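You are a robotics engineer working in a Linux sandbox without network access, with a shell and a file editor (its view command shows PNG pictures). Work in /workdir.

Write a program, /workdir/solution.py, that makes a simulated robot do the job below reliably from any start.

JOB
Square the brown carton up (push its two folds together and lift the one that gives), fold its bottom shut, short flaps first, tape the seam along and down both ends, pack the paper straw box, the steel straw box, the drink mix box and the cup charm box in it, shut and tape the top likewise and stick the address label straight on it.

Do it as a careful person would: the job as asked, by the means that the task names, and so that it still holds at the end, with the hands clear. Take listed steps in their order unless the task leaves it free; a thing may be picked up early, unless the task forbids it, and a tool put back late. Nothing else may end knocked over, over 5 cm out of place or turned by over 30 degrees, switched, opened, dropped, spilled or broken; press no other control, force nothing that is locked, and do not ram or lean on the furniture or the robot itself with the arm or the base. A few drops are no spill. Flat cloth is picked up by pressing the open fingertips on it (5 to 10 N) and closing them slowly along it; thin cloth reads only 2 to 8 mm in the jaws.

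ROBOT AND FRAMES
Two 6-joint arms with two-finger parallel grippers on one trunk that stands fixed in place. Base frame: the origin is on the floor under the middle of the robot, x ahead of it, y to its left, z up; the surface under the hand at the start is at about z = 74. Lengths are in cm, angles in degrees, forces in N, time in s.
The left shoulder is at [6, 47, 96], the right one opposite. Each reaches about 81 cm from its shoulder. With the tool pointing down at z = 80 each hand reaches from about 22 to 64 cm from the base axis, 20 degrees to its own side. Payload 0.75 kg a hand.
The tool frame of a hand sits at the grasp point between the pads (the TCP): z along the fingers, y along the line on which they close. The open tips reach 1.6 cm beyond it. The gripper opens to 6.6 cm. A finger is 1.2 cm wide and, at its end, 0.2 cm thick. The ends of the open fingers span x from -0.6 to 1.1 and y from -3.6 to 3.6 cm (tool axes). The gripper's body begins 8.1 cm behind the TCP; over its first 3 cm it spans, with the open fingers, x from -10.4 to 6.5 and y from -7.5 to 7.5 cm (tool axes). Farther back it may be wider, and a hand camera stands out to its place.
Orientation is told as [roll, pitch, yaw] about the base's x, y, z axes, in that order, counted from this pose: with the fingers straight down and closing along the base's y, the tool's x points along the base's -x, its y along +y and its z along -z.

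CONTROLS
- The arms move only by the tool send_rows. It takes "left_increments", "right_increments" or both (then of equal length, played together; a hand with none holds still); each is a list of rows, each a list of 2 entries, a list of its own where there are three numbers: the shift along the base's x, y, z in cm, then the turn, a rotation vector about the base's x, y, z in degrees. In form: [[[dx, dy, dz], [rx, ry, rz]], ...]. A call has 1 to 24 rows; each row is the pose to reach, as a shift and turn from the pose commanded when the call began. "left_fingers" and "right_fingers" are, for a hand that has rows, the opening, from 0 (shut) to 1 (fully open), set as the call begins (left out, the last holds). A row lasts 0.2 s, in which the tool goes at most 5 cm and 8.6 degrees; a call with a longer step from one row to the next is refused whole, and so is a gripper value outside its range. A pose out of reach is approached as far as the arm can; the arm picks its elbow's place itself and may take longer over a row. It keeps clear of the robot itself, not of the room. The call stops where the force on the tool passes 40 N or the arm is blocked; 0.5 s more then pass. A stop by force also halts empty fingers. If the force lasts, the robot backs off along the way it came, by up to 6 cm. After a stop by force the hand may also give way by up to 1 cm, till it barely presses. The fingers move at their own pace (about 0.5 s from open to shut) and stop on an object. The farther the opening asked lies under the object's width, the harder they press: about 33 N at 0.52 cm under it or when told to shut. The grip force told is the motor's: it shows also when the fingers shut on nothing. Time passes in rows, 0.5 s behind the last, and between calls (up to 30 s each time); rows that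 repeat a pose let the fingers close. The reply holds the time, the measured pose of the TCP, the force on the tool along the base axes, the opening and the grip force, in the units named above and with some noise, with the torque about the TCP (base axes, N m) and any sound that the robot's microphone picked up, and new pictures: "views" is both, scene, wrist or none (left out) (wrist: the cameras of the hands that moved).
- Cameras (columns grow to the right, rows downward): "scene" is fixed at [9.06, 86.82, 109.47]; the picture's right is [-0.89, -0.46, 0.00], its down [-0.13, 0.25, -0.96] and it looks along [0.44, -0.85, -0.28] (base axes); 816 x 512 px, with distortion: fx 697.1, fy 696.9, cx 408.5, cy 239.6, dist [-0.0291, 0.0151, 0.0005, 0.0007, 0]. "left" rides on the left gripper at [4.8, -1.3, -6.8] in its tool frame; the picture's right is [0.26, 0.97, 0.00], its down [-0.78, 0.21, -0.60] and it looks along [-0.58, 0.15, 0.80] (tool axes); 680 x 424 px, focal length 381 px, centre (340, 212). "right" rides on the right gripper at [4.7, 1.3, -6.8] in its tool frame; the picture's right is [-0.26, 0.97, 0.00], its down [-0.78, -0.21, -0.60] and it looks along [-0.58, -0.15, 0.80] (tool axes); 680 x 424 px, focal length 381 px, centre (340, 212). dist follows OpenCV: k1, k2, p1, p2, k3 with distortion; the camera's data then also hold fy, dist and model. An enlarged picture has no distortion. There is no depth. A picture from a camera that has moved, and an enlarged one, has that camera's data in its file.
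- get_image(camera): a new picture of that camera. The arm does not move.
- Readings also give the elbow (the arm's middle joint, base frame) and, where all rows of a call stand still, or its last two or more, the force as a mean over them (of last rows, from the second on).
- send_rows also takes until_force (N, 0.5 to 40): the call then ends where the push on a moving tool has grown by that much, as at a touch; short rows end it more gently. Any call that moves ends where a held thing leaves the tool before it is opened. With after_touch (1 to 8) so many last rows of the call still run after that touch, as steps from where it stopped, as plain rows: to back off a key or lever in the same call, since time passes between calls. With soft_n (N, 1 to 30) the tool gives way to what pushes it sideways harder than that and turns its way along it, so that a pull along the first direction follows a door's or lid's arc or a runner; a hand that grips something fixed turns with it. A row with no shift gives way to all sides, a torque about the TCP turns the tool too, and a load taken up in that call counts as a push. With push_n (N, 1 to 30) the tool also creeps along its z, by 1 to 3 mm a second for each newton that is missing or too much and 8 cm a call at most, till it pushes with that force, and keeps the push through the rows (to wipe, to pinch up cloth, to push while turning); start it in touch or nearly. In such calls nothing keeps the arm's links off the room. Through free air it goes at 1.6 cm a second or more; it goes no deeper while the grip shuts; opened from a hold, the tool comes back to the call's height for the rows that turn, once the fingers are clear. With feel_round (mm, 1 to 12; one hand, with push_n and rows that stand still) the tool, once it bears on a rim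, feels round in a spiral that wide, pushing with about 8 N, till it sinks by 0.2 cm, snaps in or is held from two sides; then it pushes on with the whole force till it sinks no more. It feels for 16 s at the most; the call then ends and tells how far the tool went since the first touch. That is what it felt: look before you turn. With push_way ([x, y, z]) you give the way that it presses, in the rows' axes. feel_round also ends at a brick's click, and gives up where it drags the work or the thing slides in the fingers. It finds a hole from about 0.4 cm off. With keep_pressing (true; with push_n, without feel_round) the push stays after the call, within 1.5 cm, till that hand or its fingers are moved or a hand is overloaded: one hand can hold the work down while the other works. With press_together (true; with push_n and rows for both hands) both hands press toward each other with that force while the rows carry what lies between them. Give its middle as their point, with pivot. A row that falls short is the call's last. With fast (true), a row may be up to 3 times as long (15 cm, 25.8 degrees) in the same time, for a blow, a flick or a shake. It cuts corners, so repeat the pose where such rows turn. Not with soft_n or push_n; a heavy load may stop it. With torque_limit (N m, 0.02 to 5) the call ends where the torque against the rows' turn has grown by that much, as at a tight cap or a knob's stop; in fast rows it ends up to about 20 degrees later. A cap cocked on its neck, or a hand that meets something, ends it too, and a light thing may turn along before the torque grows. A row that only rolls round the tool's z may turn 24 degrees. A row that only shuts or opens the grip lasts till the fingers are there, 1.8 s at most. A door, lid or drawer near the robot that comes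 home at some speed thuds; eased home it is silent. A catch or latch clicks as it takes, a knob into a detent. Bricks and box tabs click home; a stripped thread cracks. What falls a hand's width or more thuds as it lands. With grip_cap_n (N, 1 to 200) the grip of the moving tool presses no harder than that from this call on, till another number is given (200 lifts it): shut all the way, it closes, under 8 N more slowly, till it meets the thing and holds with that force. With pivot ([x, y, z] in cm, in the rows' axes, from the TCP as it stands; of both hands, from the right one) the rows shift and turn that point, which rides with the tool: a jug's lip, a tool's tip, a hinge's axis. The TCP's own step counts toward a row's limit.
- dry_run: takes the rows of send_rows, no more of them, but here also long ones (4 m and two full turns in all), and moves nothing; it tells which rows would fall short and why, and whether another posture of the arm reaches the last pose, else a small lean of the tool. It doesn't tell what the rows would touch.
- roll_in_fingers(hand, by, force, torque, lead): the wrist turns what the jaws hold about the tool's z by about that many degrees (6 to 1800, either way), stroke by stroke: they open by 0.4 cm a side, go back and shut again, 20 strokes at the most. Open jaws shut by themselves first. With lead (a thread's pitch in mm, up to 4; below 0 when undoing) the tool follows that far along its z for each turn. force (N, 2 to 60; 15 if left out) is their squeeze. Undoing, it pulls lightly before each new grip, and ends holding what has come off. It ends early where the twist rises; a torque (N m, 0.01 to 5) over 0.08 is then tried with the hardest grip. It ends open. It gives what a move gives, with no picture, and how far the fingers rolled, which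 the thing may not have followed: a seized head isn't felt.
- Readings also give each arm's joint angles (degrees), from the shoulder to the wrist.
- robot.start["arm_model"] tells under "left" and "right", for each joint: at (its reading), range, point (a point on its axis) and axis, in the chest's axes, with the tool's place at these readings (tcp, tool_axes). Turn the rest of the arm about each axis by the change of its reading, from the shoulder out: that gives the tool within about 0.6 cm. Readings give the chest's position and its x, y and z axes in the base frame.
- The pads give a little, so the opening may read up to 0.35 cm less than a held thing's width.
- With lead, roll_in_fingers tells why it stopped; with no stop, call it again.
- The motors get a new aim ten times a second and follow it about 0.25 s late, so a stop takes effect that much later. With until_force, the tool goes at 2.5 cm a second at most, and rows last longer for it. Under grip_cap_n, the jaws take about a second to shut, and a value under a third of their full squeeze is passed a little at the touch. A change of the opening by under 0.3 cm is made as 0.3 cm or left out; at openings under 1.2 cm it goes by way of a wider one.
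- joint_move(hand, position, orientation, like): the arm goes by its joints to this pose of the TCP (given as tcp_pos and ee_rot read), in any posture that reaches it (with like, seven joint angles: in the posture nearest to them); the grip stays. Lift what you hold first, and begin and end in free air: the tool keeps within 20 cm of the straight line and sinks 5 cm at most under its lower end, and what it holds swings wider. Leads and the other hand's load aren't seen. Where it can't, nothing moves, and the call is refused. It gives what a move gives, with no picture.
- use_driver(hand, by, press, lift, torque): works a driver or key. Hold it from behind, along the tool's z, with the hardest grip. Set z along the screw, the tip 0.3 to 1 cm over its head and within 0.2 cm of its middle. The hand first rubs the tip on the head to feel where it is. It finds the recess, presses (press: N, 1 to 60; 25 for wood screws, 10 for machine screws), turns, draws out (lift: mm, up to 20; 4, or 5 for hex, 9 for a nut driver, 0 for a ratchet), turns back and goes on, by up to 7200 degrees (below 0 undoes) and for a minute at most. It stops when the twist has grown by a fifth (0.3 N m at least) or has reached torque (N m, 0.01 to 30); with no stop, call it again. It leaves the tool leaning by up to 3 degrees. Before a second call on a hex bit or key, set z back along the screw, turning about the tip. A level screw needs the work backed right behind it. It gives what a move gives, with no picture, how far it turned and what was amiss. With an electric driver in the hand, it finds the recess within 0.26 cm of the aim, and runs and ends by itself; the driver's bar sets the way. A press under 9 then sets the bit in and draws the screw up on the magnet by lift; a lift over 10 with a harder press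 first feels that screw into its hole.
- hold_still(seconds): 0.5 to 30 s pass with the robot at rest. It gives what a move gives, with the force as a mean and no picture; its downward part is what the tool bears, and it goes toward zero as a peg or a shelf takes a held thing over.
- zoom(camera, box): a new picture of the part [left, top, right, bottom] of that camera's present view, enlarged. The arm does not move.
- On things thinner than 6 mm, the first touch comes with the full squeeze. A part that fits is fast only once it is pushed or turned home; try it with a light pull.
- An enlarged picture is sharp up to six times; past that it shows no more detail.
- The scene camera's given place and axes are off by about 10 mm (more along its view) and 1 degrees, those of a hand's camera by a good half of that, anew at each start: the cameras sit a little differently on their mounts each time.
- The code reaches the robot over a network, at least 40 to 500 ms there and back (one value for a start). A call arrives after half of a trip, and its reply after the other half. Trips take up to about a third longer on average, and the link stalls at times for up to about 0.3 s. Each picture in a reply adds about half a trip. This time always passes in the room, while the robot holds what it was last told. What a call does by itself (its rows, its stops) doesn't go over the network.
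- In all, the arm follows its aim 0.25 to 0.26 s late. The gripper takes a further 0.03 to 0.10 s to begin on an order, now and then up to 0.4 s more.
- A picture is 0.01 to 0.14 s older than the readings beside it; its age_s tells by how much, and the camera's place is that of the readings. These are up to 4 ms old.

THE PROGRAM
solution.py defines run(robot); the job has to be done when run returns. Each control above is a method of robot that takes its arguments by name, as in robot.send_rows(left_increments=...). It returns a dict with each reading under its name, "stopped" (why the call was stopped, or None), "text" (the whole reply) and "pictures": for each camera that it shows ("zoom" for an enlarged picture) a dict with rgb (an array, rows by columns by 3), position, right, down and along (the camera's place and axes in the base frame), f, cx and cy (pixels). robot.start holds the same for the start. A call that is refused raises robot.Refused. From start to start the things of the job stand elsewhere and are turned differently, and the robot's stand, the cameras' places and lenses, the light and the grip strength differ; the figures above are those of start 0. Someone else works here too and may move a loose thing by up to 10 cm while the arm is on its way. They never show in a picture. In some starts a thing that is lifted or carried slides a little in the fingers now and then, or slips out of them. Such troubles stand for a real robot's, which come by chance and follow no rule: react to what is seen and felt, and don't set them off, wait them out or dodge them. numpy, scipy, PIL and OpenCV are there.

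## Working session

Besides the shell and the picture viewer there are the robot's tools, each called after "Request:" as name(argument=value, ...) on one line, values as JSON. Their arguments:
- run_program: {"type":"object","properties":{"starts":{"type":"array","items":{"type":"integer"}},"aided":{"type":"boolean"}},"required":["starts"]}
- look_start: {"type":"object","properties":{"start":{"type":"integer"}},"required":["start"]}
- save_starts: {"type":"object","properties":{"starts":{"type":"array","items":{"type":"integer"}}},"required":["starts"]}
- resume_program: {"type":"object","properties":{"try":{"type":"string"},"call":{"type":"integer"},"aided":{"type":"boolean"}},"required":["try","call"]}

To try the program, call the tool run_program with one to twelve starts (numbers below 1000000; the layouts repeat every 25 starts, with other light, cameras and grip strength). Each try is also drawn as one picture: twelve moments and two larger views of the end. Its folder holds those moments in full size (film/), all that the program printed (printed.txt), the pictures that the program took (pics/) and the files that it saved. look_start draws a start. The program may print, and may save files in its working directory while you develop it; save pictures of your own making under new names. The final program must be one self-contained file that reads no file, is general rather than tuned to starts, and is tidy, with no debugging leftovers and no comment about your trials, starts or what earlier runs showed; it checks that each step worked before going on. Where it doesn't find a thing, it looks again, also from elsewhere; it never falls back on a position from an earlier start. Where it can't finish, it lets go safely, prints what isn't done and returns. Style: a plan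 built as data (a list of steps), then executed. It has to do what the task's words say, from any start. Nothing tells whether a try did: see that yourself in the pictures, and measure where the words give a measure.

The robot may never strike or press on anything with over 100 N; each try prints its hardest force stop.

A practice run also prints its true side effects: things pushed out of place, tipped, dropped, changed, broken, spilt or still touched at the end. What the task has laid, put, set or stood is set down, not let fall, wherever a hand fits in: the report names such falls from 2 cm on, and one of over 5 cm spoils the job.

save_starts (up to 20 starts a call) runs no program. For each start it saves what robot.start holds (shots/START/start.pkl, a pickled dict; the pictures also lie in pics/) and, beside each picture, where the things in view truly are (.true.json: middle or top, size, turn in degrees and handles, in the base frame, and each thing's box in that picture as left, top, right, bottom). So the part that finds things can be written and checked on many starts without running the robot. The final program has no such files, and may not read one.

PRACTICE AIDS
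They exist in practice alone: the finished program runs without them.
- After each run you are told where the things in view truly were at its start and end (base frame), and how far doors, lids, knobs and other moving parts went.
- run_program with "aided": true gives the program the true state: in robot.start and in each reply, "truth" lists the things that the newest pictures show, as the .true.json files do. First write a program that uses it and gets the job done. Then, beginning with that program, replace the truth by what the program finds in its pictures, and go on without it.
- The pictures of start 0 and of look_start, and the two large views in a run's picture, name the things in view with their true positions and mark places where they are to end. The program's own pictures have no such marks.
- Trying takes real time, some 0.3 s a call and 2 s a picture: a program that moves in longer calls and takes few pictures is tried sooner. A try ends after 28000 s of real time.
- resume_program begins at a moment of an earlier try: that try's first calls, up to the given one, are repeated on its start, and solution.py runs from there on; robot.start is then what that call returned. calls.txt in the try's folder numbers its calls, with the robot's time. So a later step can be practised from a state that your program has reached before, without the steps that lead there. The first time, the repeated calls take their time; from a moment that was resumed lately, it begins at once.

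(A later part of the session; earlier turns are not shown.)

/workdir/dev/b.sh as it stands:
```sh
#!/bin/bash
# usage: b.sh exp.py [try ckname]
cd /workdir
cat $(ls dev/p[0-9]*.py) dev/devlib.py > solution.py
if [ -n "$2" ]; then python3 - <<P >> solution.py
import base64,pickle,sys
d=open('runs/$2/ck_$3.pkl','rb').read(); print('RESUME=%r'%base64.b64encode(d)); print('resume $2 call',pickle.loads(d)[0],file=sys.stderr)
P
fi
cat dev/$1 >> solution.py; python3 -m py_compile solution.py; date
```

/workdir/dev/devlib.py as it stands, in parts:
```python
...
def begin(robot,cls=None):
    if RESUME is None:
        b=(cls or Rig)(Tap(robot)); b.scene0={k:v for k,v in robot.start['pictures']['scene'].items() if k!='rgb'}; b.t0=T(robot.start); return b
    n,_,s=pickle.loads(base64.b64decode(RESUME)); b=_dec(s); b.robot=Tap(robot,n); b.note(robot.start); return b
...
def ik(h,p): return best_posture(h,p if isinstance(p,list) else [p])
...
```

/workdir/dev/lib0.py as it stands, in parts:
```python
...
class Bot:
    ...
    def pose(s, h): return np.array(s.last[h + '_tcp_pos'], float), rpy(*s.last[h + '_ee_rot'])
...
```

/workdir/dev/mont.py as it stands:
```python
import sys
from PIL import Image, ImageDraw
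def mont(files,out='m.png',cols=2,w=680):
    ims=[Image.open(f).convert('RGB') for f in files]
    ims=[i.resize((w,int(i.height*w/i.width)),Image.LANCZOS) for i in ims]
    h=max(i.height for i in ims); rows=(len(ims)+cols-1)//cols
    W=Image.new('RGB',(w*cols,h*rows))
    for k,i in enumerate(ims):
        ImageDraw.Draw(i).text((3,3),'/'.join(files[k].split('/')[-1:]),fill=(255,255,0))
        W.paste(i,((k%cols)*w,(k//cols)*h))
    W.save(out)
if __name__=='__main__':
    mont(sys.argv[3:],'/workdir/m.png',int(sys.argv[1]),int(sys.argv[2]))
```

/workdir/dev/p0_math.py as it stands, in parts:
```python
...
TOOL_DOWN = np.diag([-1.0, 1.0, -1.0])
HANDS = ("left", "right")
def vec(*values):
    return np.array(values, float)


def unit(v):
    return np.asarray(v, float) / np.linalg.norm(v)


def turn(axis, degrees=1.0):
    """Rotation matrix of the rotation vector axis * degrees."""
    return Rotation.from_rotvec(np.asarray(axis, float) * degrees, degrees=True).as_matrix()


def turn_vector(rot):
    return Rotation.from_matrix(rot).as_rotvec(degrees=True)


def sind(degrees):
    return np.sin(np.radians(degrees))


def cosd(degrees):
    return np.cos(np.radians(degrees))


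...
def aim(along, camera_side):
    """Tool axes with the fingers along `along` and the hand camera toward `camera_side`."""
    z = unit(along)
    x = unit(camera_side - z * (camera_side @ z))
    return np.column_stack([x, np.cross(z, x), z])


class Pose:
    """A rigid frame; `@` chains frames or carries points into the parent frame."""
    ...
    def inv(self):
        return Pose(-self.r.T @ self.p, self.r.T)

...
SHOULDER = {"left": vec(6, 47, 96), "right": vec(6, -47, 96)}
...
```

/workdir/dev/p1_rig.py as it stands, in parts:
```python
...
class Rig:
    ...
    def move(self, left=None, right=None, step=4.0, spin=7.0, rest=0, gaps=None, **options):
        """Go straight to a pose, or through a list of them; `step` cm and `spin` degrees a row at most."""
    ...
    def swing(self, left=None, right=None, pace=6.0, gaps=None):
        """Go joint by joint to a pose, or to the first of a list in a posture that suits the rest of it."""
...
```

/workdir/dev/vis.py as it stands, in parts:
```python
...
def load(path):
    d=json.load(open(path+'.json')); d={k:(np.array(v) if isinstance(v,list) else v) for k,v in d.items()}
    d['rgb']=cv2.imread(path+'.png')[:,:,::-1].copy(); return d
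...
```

View /workdir/m.png

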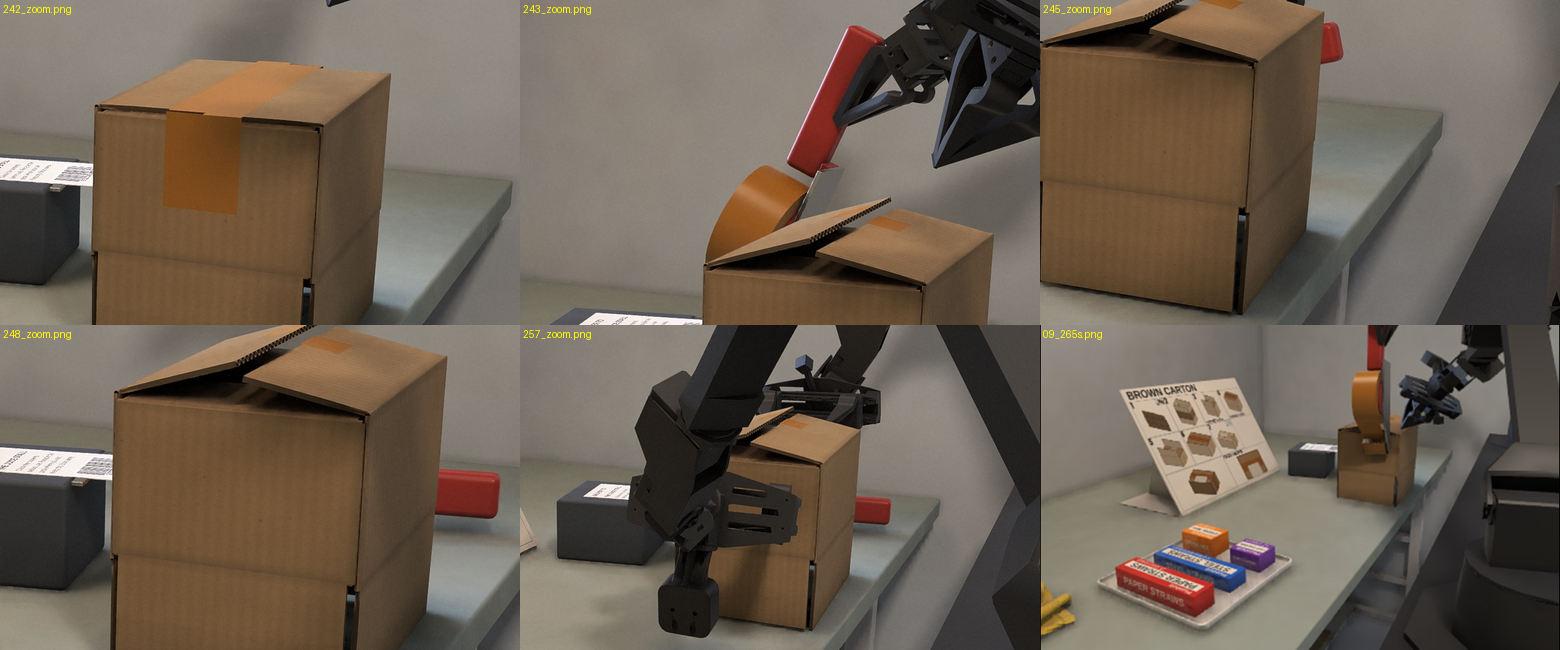

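```bash
cd /workdir; python3 dev/mont.py 2 600 runs/051_start0/pics/239_zoom.png runs/051_start0/film/09_265s.png; diff <(head -205 runs/051_start0/calls.txt) <(head -205 runs/050_start0/calls.txt) | head -20; ls runs/050_start0/pics | head; ls runs/050_start0/pics | grep -c png
```

```text
56,57c56,57
< 56 102.2 s zoom
< 57 103.4 s send_rows
---
> 56 102.1 s zoom
> 57 103.3 s send_rows
72,73c72,73
< 72 132.5 s send_rows
< 73 133.6 s send_rows
---
> 72 132.4 s send_rows
> 73 133.5 s send_rows
96,205c96,205
< 96 178.3 s joint_move
< 97 179.1 s send_rows
< 98 180.6 s send_rows
< 99 182.1 s send_rows
< 100 184.2 s send_rows
< 101 188.1 s send_rows
< 102 191.0 s send_rows
175_zoom.json
175_zoom.png
178_zoom.json
178_zoom.png
179_zoom.json
179_zoom.png
181_zoom.json
181_zoom.png
183_zoom.json
183_zoom.png
31
```

View /workdir/m.png

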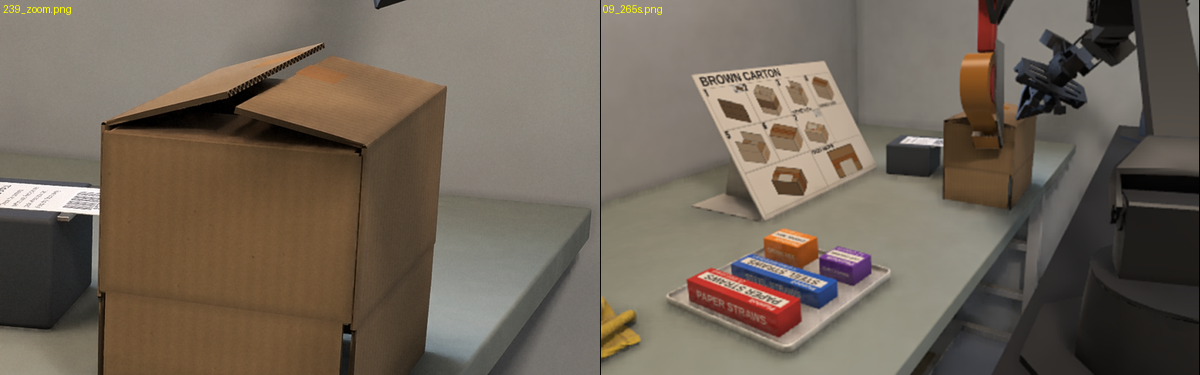

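```bash
cd /workdir
cat > dev/e25.py <<'P'
MOUNT={'left':Pose([4.8,-1.3,-6.8],np.column_stack([unit([.26,.97,0]),unit([-.78,.21,-.6]),unit([-.58,.15,.8])])),'right':Pose([4.7,1.3,-6.8],np.column_stack([unit([-.26,.97,0]),unit([-.78,-.21,-.6]),unit([-.58,-.15,.8])]))}
def run(robot):
    b=begin(robot); rng=np.random.default_rng(1); data=[]
    c=np.array(b.t0['brown carton']['centre'])
    for h in HANDS:
        o='right' if h=='left' else 'left'; s=1 if h=='left' else -1
        b.swing(**{o:Pose([35,-s*60,110],TOOL_DOWN)})
        n=0
        while n<28:
            tgt=c+vec(rng.uniform(-5,5),rng.uniform(-10,10)+s*10,0)
            az=rng.uniform(-130,130); el=rng.uniform(35,88); d=rng.uniform(28,42)
            al=vec(cosd(az)*cosd(el),sind(az)*cosd(el),-sind(el))
            R=aim(al,X)@turn(Z,rng.uniform(0,360)); M=Pose(MOUNT[h].p,turn(turn_vector(MOUNT[h].r)))
            P=Pose(tgt-al*d,R)@M.inv(); q,m=ik(h,P); w=P@vec(0,0,-20)
            if m<15 or abs(q[4])<20 or P.p[2]<95 or P.p[0]>56 or w[0]<24 or w[2]<100 or s*w[1]<-5 or np.linalg.norm(w-SHOULDER[h])>57: continue
            if np.abs(q-b.arms[h].joints)[3:].max()>130: continue
            n+=1; b.swing(**{h:P},pace=8); b.move(**{h:P},rest=1)
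            r=robot.get_image(camera=h); p=r['pictures'][h]
            data.append((h,b.arms[h].read_joints.copy(),b.arms[h].pose.p,b.arms[h].pose.r,{k:v for k,v in p.items() if k!='rgb'},r.get('truth'),b.arms[h].lag.copy()))
    pickle.dump(data,open('cal.pkl','wb'))
    print(data[0][4],data[0][5][:3],r.keys())
P
dev/b.sh e25.py
```

```text
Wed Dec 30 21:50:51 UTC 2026
```

Request:
run_program(starts=[0,2], aided=true)

```text
start 0: the program ran to its end; ended at 309 s after 185 calls; force stops 0; side effects: none; picture: runs/052_start0/film.png
truly, at the start (base frame, cm): brown carton middle [49.2, 4.8, 74.2], turned -95.0 degrees; paper straw box middle [52.5, 44.5, 76.0], turned -4.0 degrees; brown carton inside top [45.0, 5.1, 81.3], turned -95.0 degrees; steel straw box middle [52.0, 37.3, 75.6], turned -4.0 degrees; drink mix box middle [56.7, 29.6, 76.2], turned -4.0 degrees; cup charm box middle [46.3, 30.3, 75.9], turned -4.0 degrees; address label middle [59.3, -26.8, 81.5], turned -80.0 degrees; brown carton back bottom flap middle [39.7, -8.4, 75.1], turned to 0.0 degrees (shut 90.0, open 0.0); brown carton right bottom flap middle [39.8, -12.0, 74.4], turned to -0.0 degrees (shut 90.0, open 0.0); brown carton front bottom flap middle [40.8, 5.5, 74.2], turned to 0.0 degrees (shut 90.0, open 0.0); brown carton left bottom flap middle [41.5, 9.0, 74.8], turned to 0.0 degrees (shut 90.0, open 0.0); white goods tray middle [52.0, 37.2, 74.6], turned -94.0 degrees; brown carton back wall middle [48.0, -9.1, 75.1], turned to 178.0 degrees (shut 90.0, open 0.0); brown carton left wall middle [49.5, 8.3, 74.8], turned to 2.0 degrees (shut 90.0, open 0.0); brown carton back top flap middle [56.4, -9.9, 75.1], turned to 0.0 degrees (shut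 90.0, open 0.0); brown carton front top flap middle [57.5, 4.1, 74.2], turned to 0.0 degrees (shut 90.0, open 0.0)
truly, at the end (base frame, cm): brown carton middle [49.2, 4.8, 74.2], turned -95.0 degrees; paper straw box middle [52.5, 44.5, 76.0], turned -4.0 degrees; brown carton inside top [45.0, 5.1, 81.3], turned -95.0 degrees; steel straw box middle [52.0, 37.3, 75.6], turned -4.0 degrees; drink mix box middle [56.7, 29.6, 76.2], turned -4.0 degrees; cup charm box middle [46.3, 30.3, 75.9], turned -4.0 degrees; address label middle [59.3, -26.8, 81.5], turned -80.0 degrees; label feeder middle [61.9, -26.3, 77.7], turned -80.0 degrees; brown carton right top flap middle [55.7, -13.3, 74.4], turned to -0.0 degrees (shut 90.0, open 0.0); brown carton right wall middle [47.7, -12.7, 74.4], turned to 2.0 degrees (shut 90.0, open 0.0); brown carton back top flap middle [56.4, -9.9, 75.1], turned to 0.0 degrees (shut 90.0, open 0.0); brown carton back wall middle [48.0, -9.1, 75.1], turned to 178.0 degrees (shut 90.0, open 0.0); brown carton right bottom flap middle [39.8, -12.0, 74.4], turned to -0.0 degrees (shut 90.0, open 0.0); red tape gun middle [50.9, -44.6, 76.9], turned -2.0 degrees; brown carton back bottom flap middle [39.7, -8.4, 75.1], turned to 0.0 degrees (shut 90.0, open 0.0); brown carton front top flap middle [57.5, 4.1, 74.2], turned to 0.0 degrees (shut 90.0, open 0.0)
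truly, parts that move: brown carton back bottom flap turns from 90 (shut) to 0 (open) degrees: 0 at the start, 0 to 0 on the way, 0 at the end; brown carton right bottom flap turns from 90 (shut) to 0 (open) degrees: -0 at the start, -0 to -0 on the way, -0 at the end; brown carton front bottom flap turns from 90 (shut) to 0 (open) degrees: 0 at the start, 0 to 0 on the way, 0 at the end; brown carton left bottom flap turns from 90 (shut) to 0 (open) degrees: 0 at the start, 0 to 0 on the way, 0 at the end; brown carton back wall turns from 90 (shut) to 0 (open) degrees: 178 at the start, 178 to 178 on the way, 178 at the end; brown carton left wall turns from 90 (shut) to 0 (open) degrees: 2 at the start, 2 to 2 on the way, 2 at the end; brown carton back top flap turns from 90 (shut) to 0 (open) degrees: 0 at the start, 0 to 0 on the way, 0 at the end; brown carton front top flap turns from 90 (shut) to 0 (open) degrees: 0 at the start, 0 to 0 on the way, 0 at the end
{'position': array([ 49.53,  26.39, 106.06]), 'right': array([-0.89, -0.46,  0.04]), 'down': array([-0.46,  0.88, -0.07]), 'along': array([-0.01, -0.08, -1.  ]), 'f': 380.6, 'cx': 340.0, 'cy': 212.0, 'age_s': 0.02} [{'name': 'brown carton', 'centre': [49.2, 4.8, 74.2], 'size': [21.0, 9.6, 0.4], 'yaw': -95.0, 'tilt': 0, 'foot_top_z': [74.0, 74.3]}, {'name': 'paper straw box', 'centre': [52.5, 44.5, 76.0], 'size': [16.0, 4.0, 3.2], 'yaw': -4.0, 'tilt': 0, 'foot_top_z': [74.4, 77.6]}, {'name': 'brown carton inside', 'top': [45.0, 5.1, 81.3], 'size': [19.8, 12.8], 'yaw': -95.0}] dict_keys(['stopped', 'text', 'taken', 'truth', 'pictures'])

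start 2: the program ran to its end; ended at 321 s after 187 calls; force stops 0; side effects: none; picture: runs/052_start2/film.png
truly, at the start (base frame, cm): brown carton middle [48.1, 3.2, 74.2], turned -87.0 degrees; paper straw box middle [46.5, 44.7, 76.0], turned 7.0 degrees; brown carton inside top [43.9, 2.9, 81.3], turned -87.0 degrees; steel straw box middle [47.4, 37.6, 75.6], turned 7.0 degrees; drink mix box middle [53.4, 30.9, 76.2], turned 7.0 degrees; cup charm box middle [43.1, 29.6, 75.9], turned 7.0 degrees; address label middle [58.0, -27.1, 81.5], turned -89.0 degrees; brown carton back bottom flap middle [40.6, -11.3, 75.1], turned to 0.0 degrees (shut 90.0, open 0.0); brown carton front bottom flap middle [39.8, 2.7, 74.2], turned to 0.0 degrees (shut 90.0, open 0.0); brown carton left bottom flap middle [39.9, 6.2, 74.8], turned to 0.0 degrees (shut 90.0, open 0.0); brown carton back wall middle [48.9, -10.8, 75.1], turned to 178.0 degrees (shut 90.0, open 0.0); brown carton left wall middle [47.9, 6.7, 74.8], turned to 2.0 degrees (shut 90.0, open 0.0); brown carton back top flap middle [57.3, -10.3, 75.1], turned to 0.0 degrees (shut 90.0, open 0.0); brown carton front top flap middle [56.5, 3.7, 74.2], turned to 0.0 degrees (shut 90.0, open 0.0); brown carton left top flap middle [55.9, 7.1, 74.8], turned to 0.0 degrees (shut 90.0, open 0.0); white goods tray middle [47.4, 37.5, 74.6], turned -83.0 degrees
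truly, at the end (base frame, cm): brown carton middle [48.1, 3.2, 74.2], turned -87.0 degrees; paper straw box middle [46.5, 44.7, 76.0], turned 7.0 degrees; brown carton inside top [43.9, 2.9, 81.3], turned -87.0 degrees; steel straw box middle [47.4, 37.6, 75.6], turned 7.0 degrees; drink mix box middle [53.4, 30.9, 76.2], turned 7.0 degrees; cup charm box middle [43.1, 29.6, 75.9], turned 7.0 degrees; address label middle [58.0, -27.1, 81.5], turned -89.0 degrees; brown carton right bottom flap middle [41.2, -14.8, 74.4], turned to -0.0 degrees (shut 90.0, open 0.0); brown carton back bottom flap middle [40.6, -11.3, 75.1], turned to 0.0 degrees (shut 90.0, open 0.0); brown carton right wall middle [49.2, -14.3, 74.4], turned to 2.0 degrees (shut 90.0, open 0.0); brown carton back wall middle [48.9, -10.8, 75.1], turned to 178.0 degrees (shut 90.0, open 0.0); label feeder middle [60.6, -27.1, 77.7], turned -89.0 degrees; brown carton right top flap middle [57.1, -13.8, 74.4], turned to -0.0 degrees (shut 90.0, open 0.0); brown carton back top flap middle [57.3, -10.3, 75.1], turned to 0.0 degrees (shut 90.0, open 0.0); red tape gun middle [50.3, -44.2, 76.9], turned -8.0 degrees; brown carton front bottom flap middle [39.8, 2.7, 74.2], turned to 0.0 degrees (shut 90.0, open 0.0)
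truly, parts that move: brown carton back bottom flap turns from 90 (shut) to 0 (open) degrees: 0 at the start, 0 to 0 on the way, 0 at the end; brown carton front bottom flap turns from 90 (shut) to 0 (open) degrees: 0 at the start, 0 to 0 on the way, 0 at the end; brown carton left bottom flap turns from 90 (shut) to 0 (open) degrees: 0 at the start, 0 to 0 on the way, 0 at the end; brown carton back wall turns from 90 (shut) to 0 (open) degrees: 178 at the start, 178 to 178 on the way, 178 at the end; brown carton left wall turns from 90 (shut) to 0 (open) degrees: 2 at the start, 2 to 2 on the way, 2 at the end; brown carton back top flap turns from 90 (shut) to 0 (open) degrees: 0 at the start, 0 to 0 on the way, 0 at the end; brown carton front top flap turns from 90 (shut) to 0 (open) degrees: 0 at the start, 0 to 0 on the way, 0 at the end; brown carton left top flap turns from 90 (shut) to 0 (open) degrees: 0 at the start, 0 to 0 on the way, 0 at the end
{'position': array([ 48.47,  24.76, 106.14]), 'right': array([-0.89, -0.46,  0.04]), 'down': array([-0.46,  0.89, -0.07]), 'along': array([-0.  , -0.08, -1.  ]), 'f': 380.6, 'cx': 340.0, 'cy': 212.0, 'age_s': 0.141} [{'name': 'brown carton', 'centre': [48.1, 3.2, 74.2], 'size': [21.0, 9.6, 0.4], 'yaw': -87.0, 'tilt': 0, 'foot_top_z': [74.0, 74.3]}, {'name': 'paper straw box', 'centre': [46.5, 44.7, 76.0], 'size': [16.0, 4.0, 3.2], 'yaw': 7.0, 'tilt': 0, 'foot_top_z': [74.4, 77.6]}, {'name': 'brown carton inside', 'top': [43.9, 2.9, 81.3], 'size': [19.8, 12.8], 'yaw': -87.0}] dict_keys(['stopped', 'text', 'taken', 'truth', 'pictures'])
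```

```bash
cd /workdir; ls runs/052_start0/pics | head -8; cat runs/052_start0/pics/$(ls runs/052_start0/pics | grep json | sed -n 5p); python3 dev/mont.py 4 400 $(ls runs/052_start0/pics/*.png | sed -n '4~4p' | head -12); python3 - <<'P'
import json
d=json.load(open('shots/0/pics/000_left.true.json')); print([ (t['name'],t.get('box')) for t in d['things']])
P
```

```text
000_left.json
000_left.png
000_right.json
000_right.png
000_scene.json
000_scene.png
007_left.json
007_left.png
{"position": [46.01, 15.3, 104.11], "right": [-0.9943, -0.1027, -0.0264], "down": [-0.1042, 0.9926, 0.0623], "along": [0.0198, 0.0647, -0.9977], "f": 380.6, "cx": 340.0, "cy": 212.0, "age_s": 0.026}[('brown carton', [122, 31, 128, 125]), ('paper straw box', [352, 92, 442, 232]), ('brown carton inside', None), ('steel straw box', [296, 71, 374, 214]), ('drink mix box', [228, 135, 283, 211]), ('cup charm box', [245, 45, 305, 125]), ('address label', None), ('brown carton back bottom flap', None), ('brown carton right bottom flap', None), ('brown carton front bottom flap', [122, 0, 124, 32]), ('brown carton left bottom flap', [0, 0, 122, 38]), ('white goods tray', [220, 11, 461, 239]), ('brown carton back wall', None), ('brown carton left wall', [0, 1, 126, 123]), ('brown carton back top flap', None), ('brown carton front top flap', None)]
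```

View /workdir/m.png

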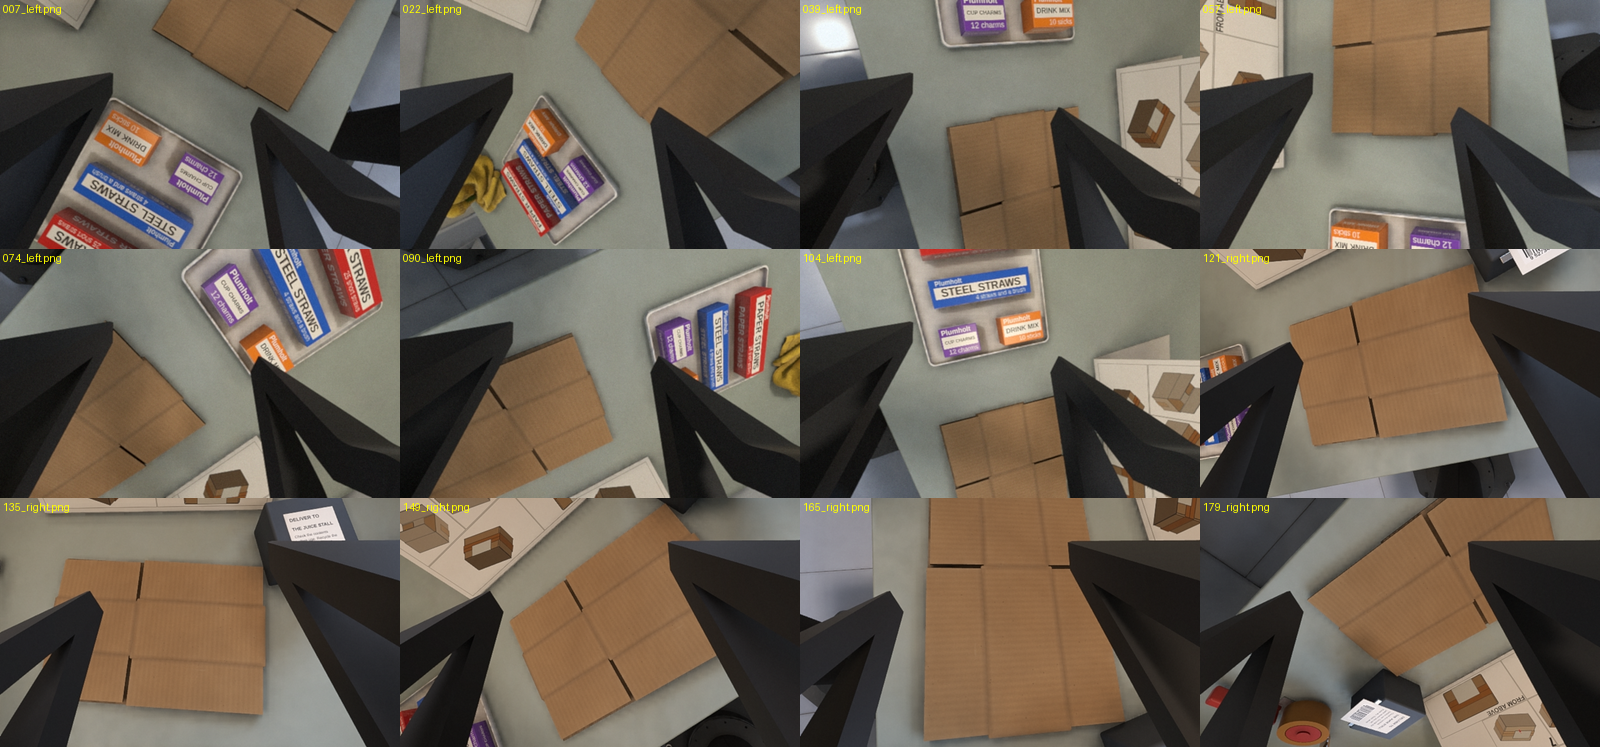

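```bash
cd /workdir; cat > dev/hist.py <<'P'
import cv2,numpy as np,sys,glob
out=[]
for f in sys.argv[1:]:
    im=cv2.imread(f)[:,:,::-1].astype(np.float32); L=np.log(cv2.GaussianBlur(im,(0,0),1)+8)
    a=L[...,0]-L[...,1]; b=L[...,1]-L[...,2]
    H=np.zeros((212,260,3)); N=np.zeros((212,260))
    u=np.clip(((a+.9)*100).astype(int),0,259); v=np.clip(((1.45-b)*85).astype(int),0,211)
    np.add.at(N,(v,u),1); np.add.at(H,(v,u),im); H=H/np.maximum(N,1)[...,None]; H[N<4]=255
    H[:,90::50]*=.8; H[int(1.45*85)]*=.8; H[int(.95*85)]*=.8; H[int(.45*85)]*=.8
    out.append(np.hstack([cv2.resize(im,(340,212)),H]))
while len(out)%3: out.append(out[0]*0)
cv2.imwrite('m.png',np.vstack([np.hstack(out[i:i+3]) for i in range(0,len(out),3)])[:,:,::-1].astype(np.uint8))
P
python3 dev/hist.py $(for s in 1 3 5 8 11 14 17 20 23; do echo shots/$s/pics/000_left.png; done) $(for s in 5 6 12 16 19 24; do echo shots/$s/pics/000_right.png; done)
```

```text
(no output)
```

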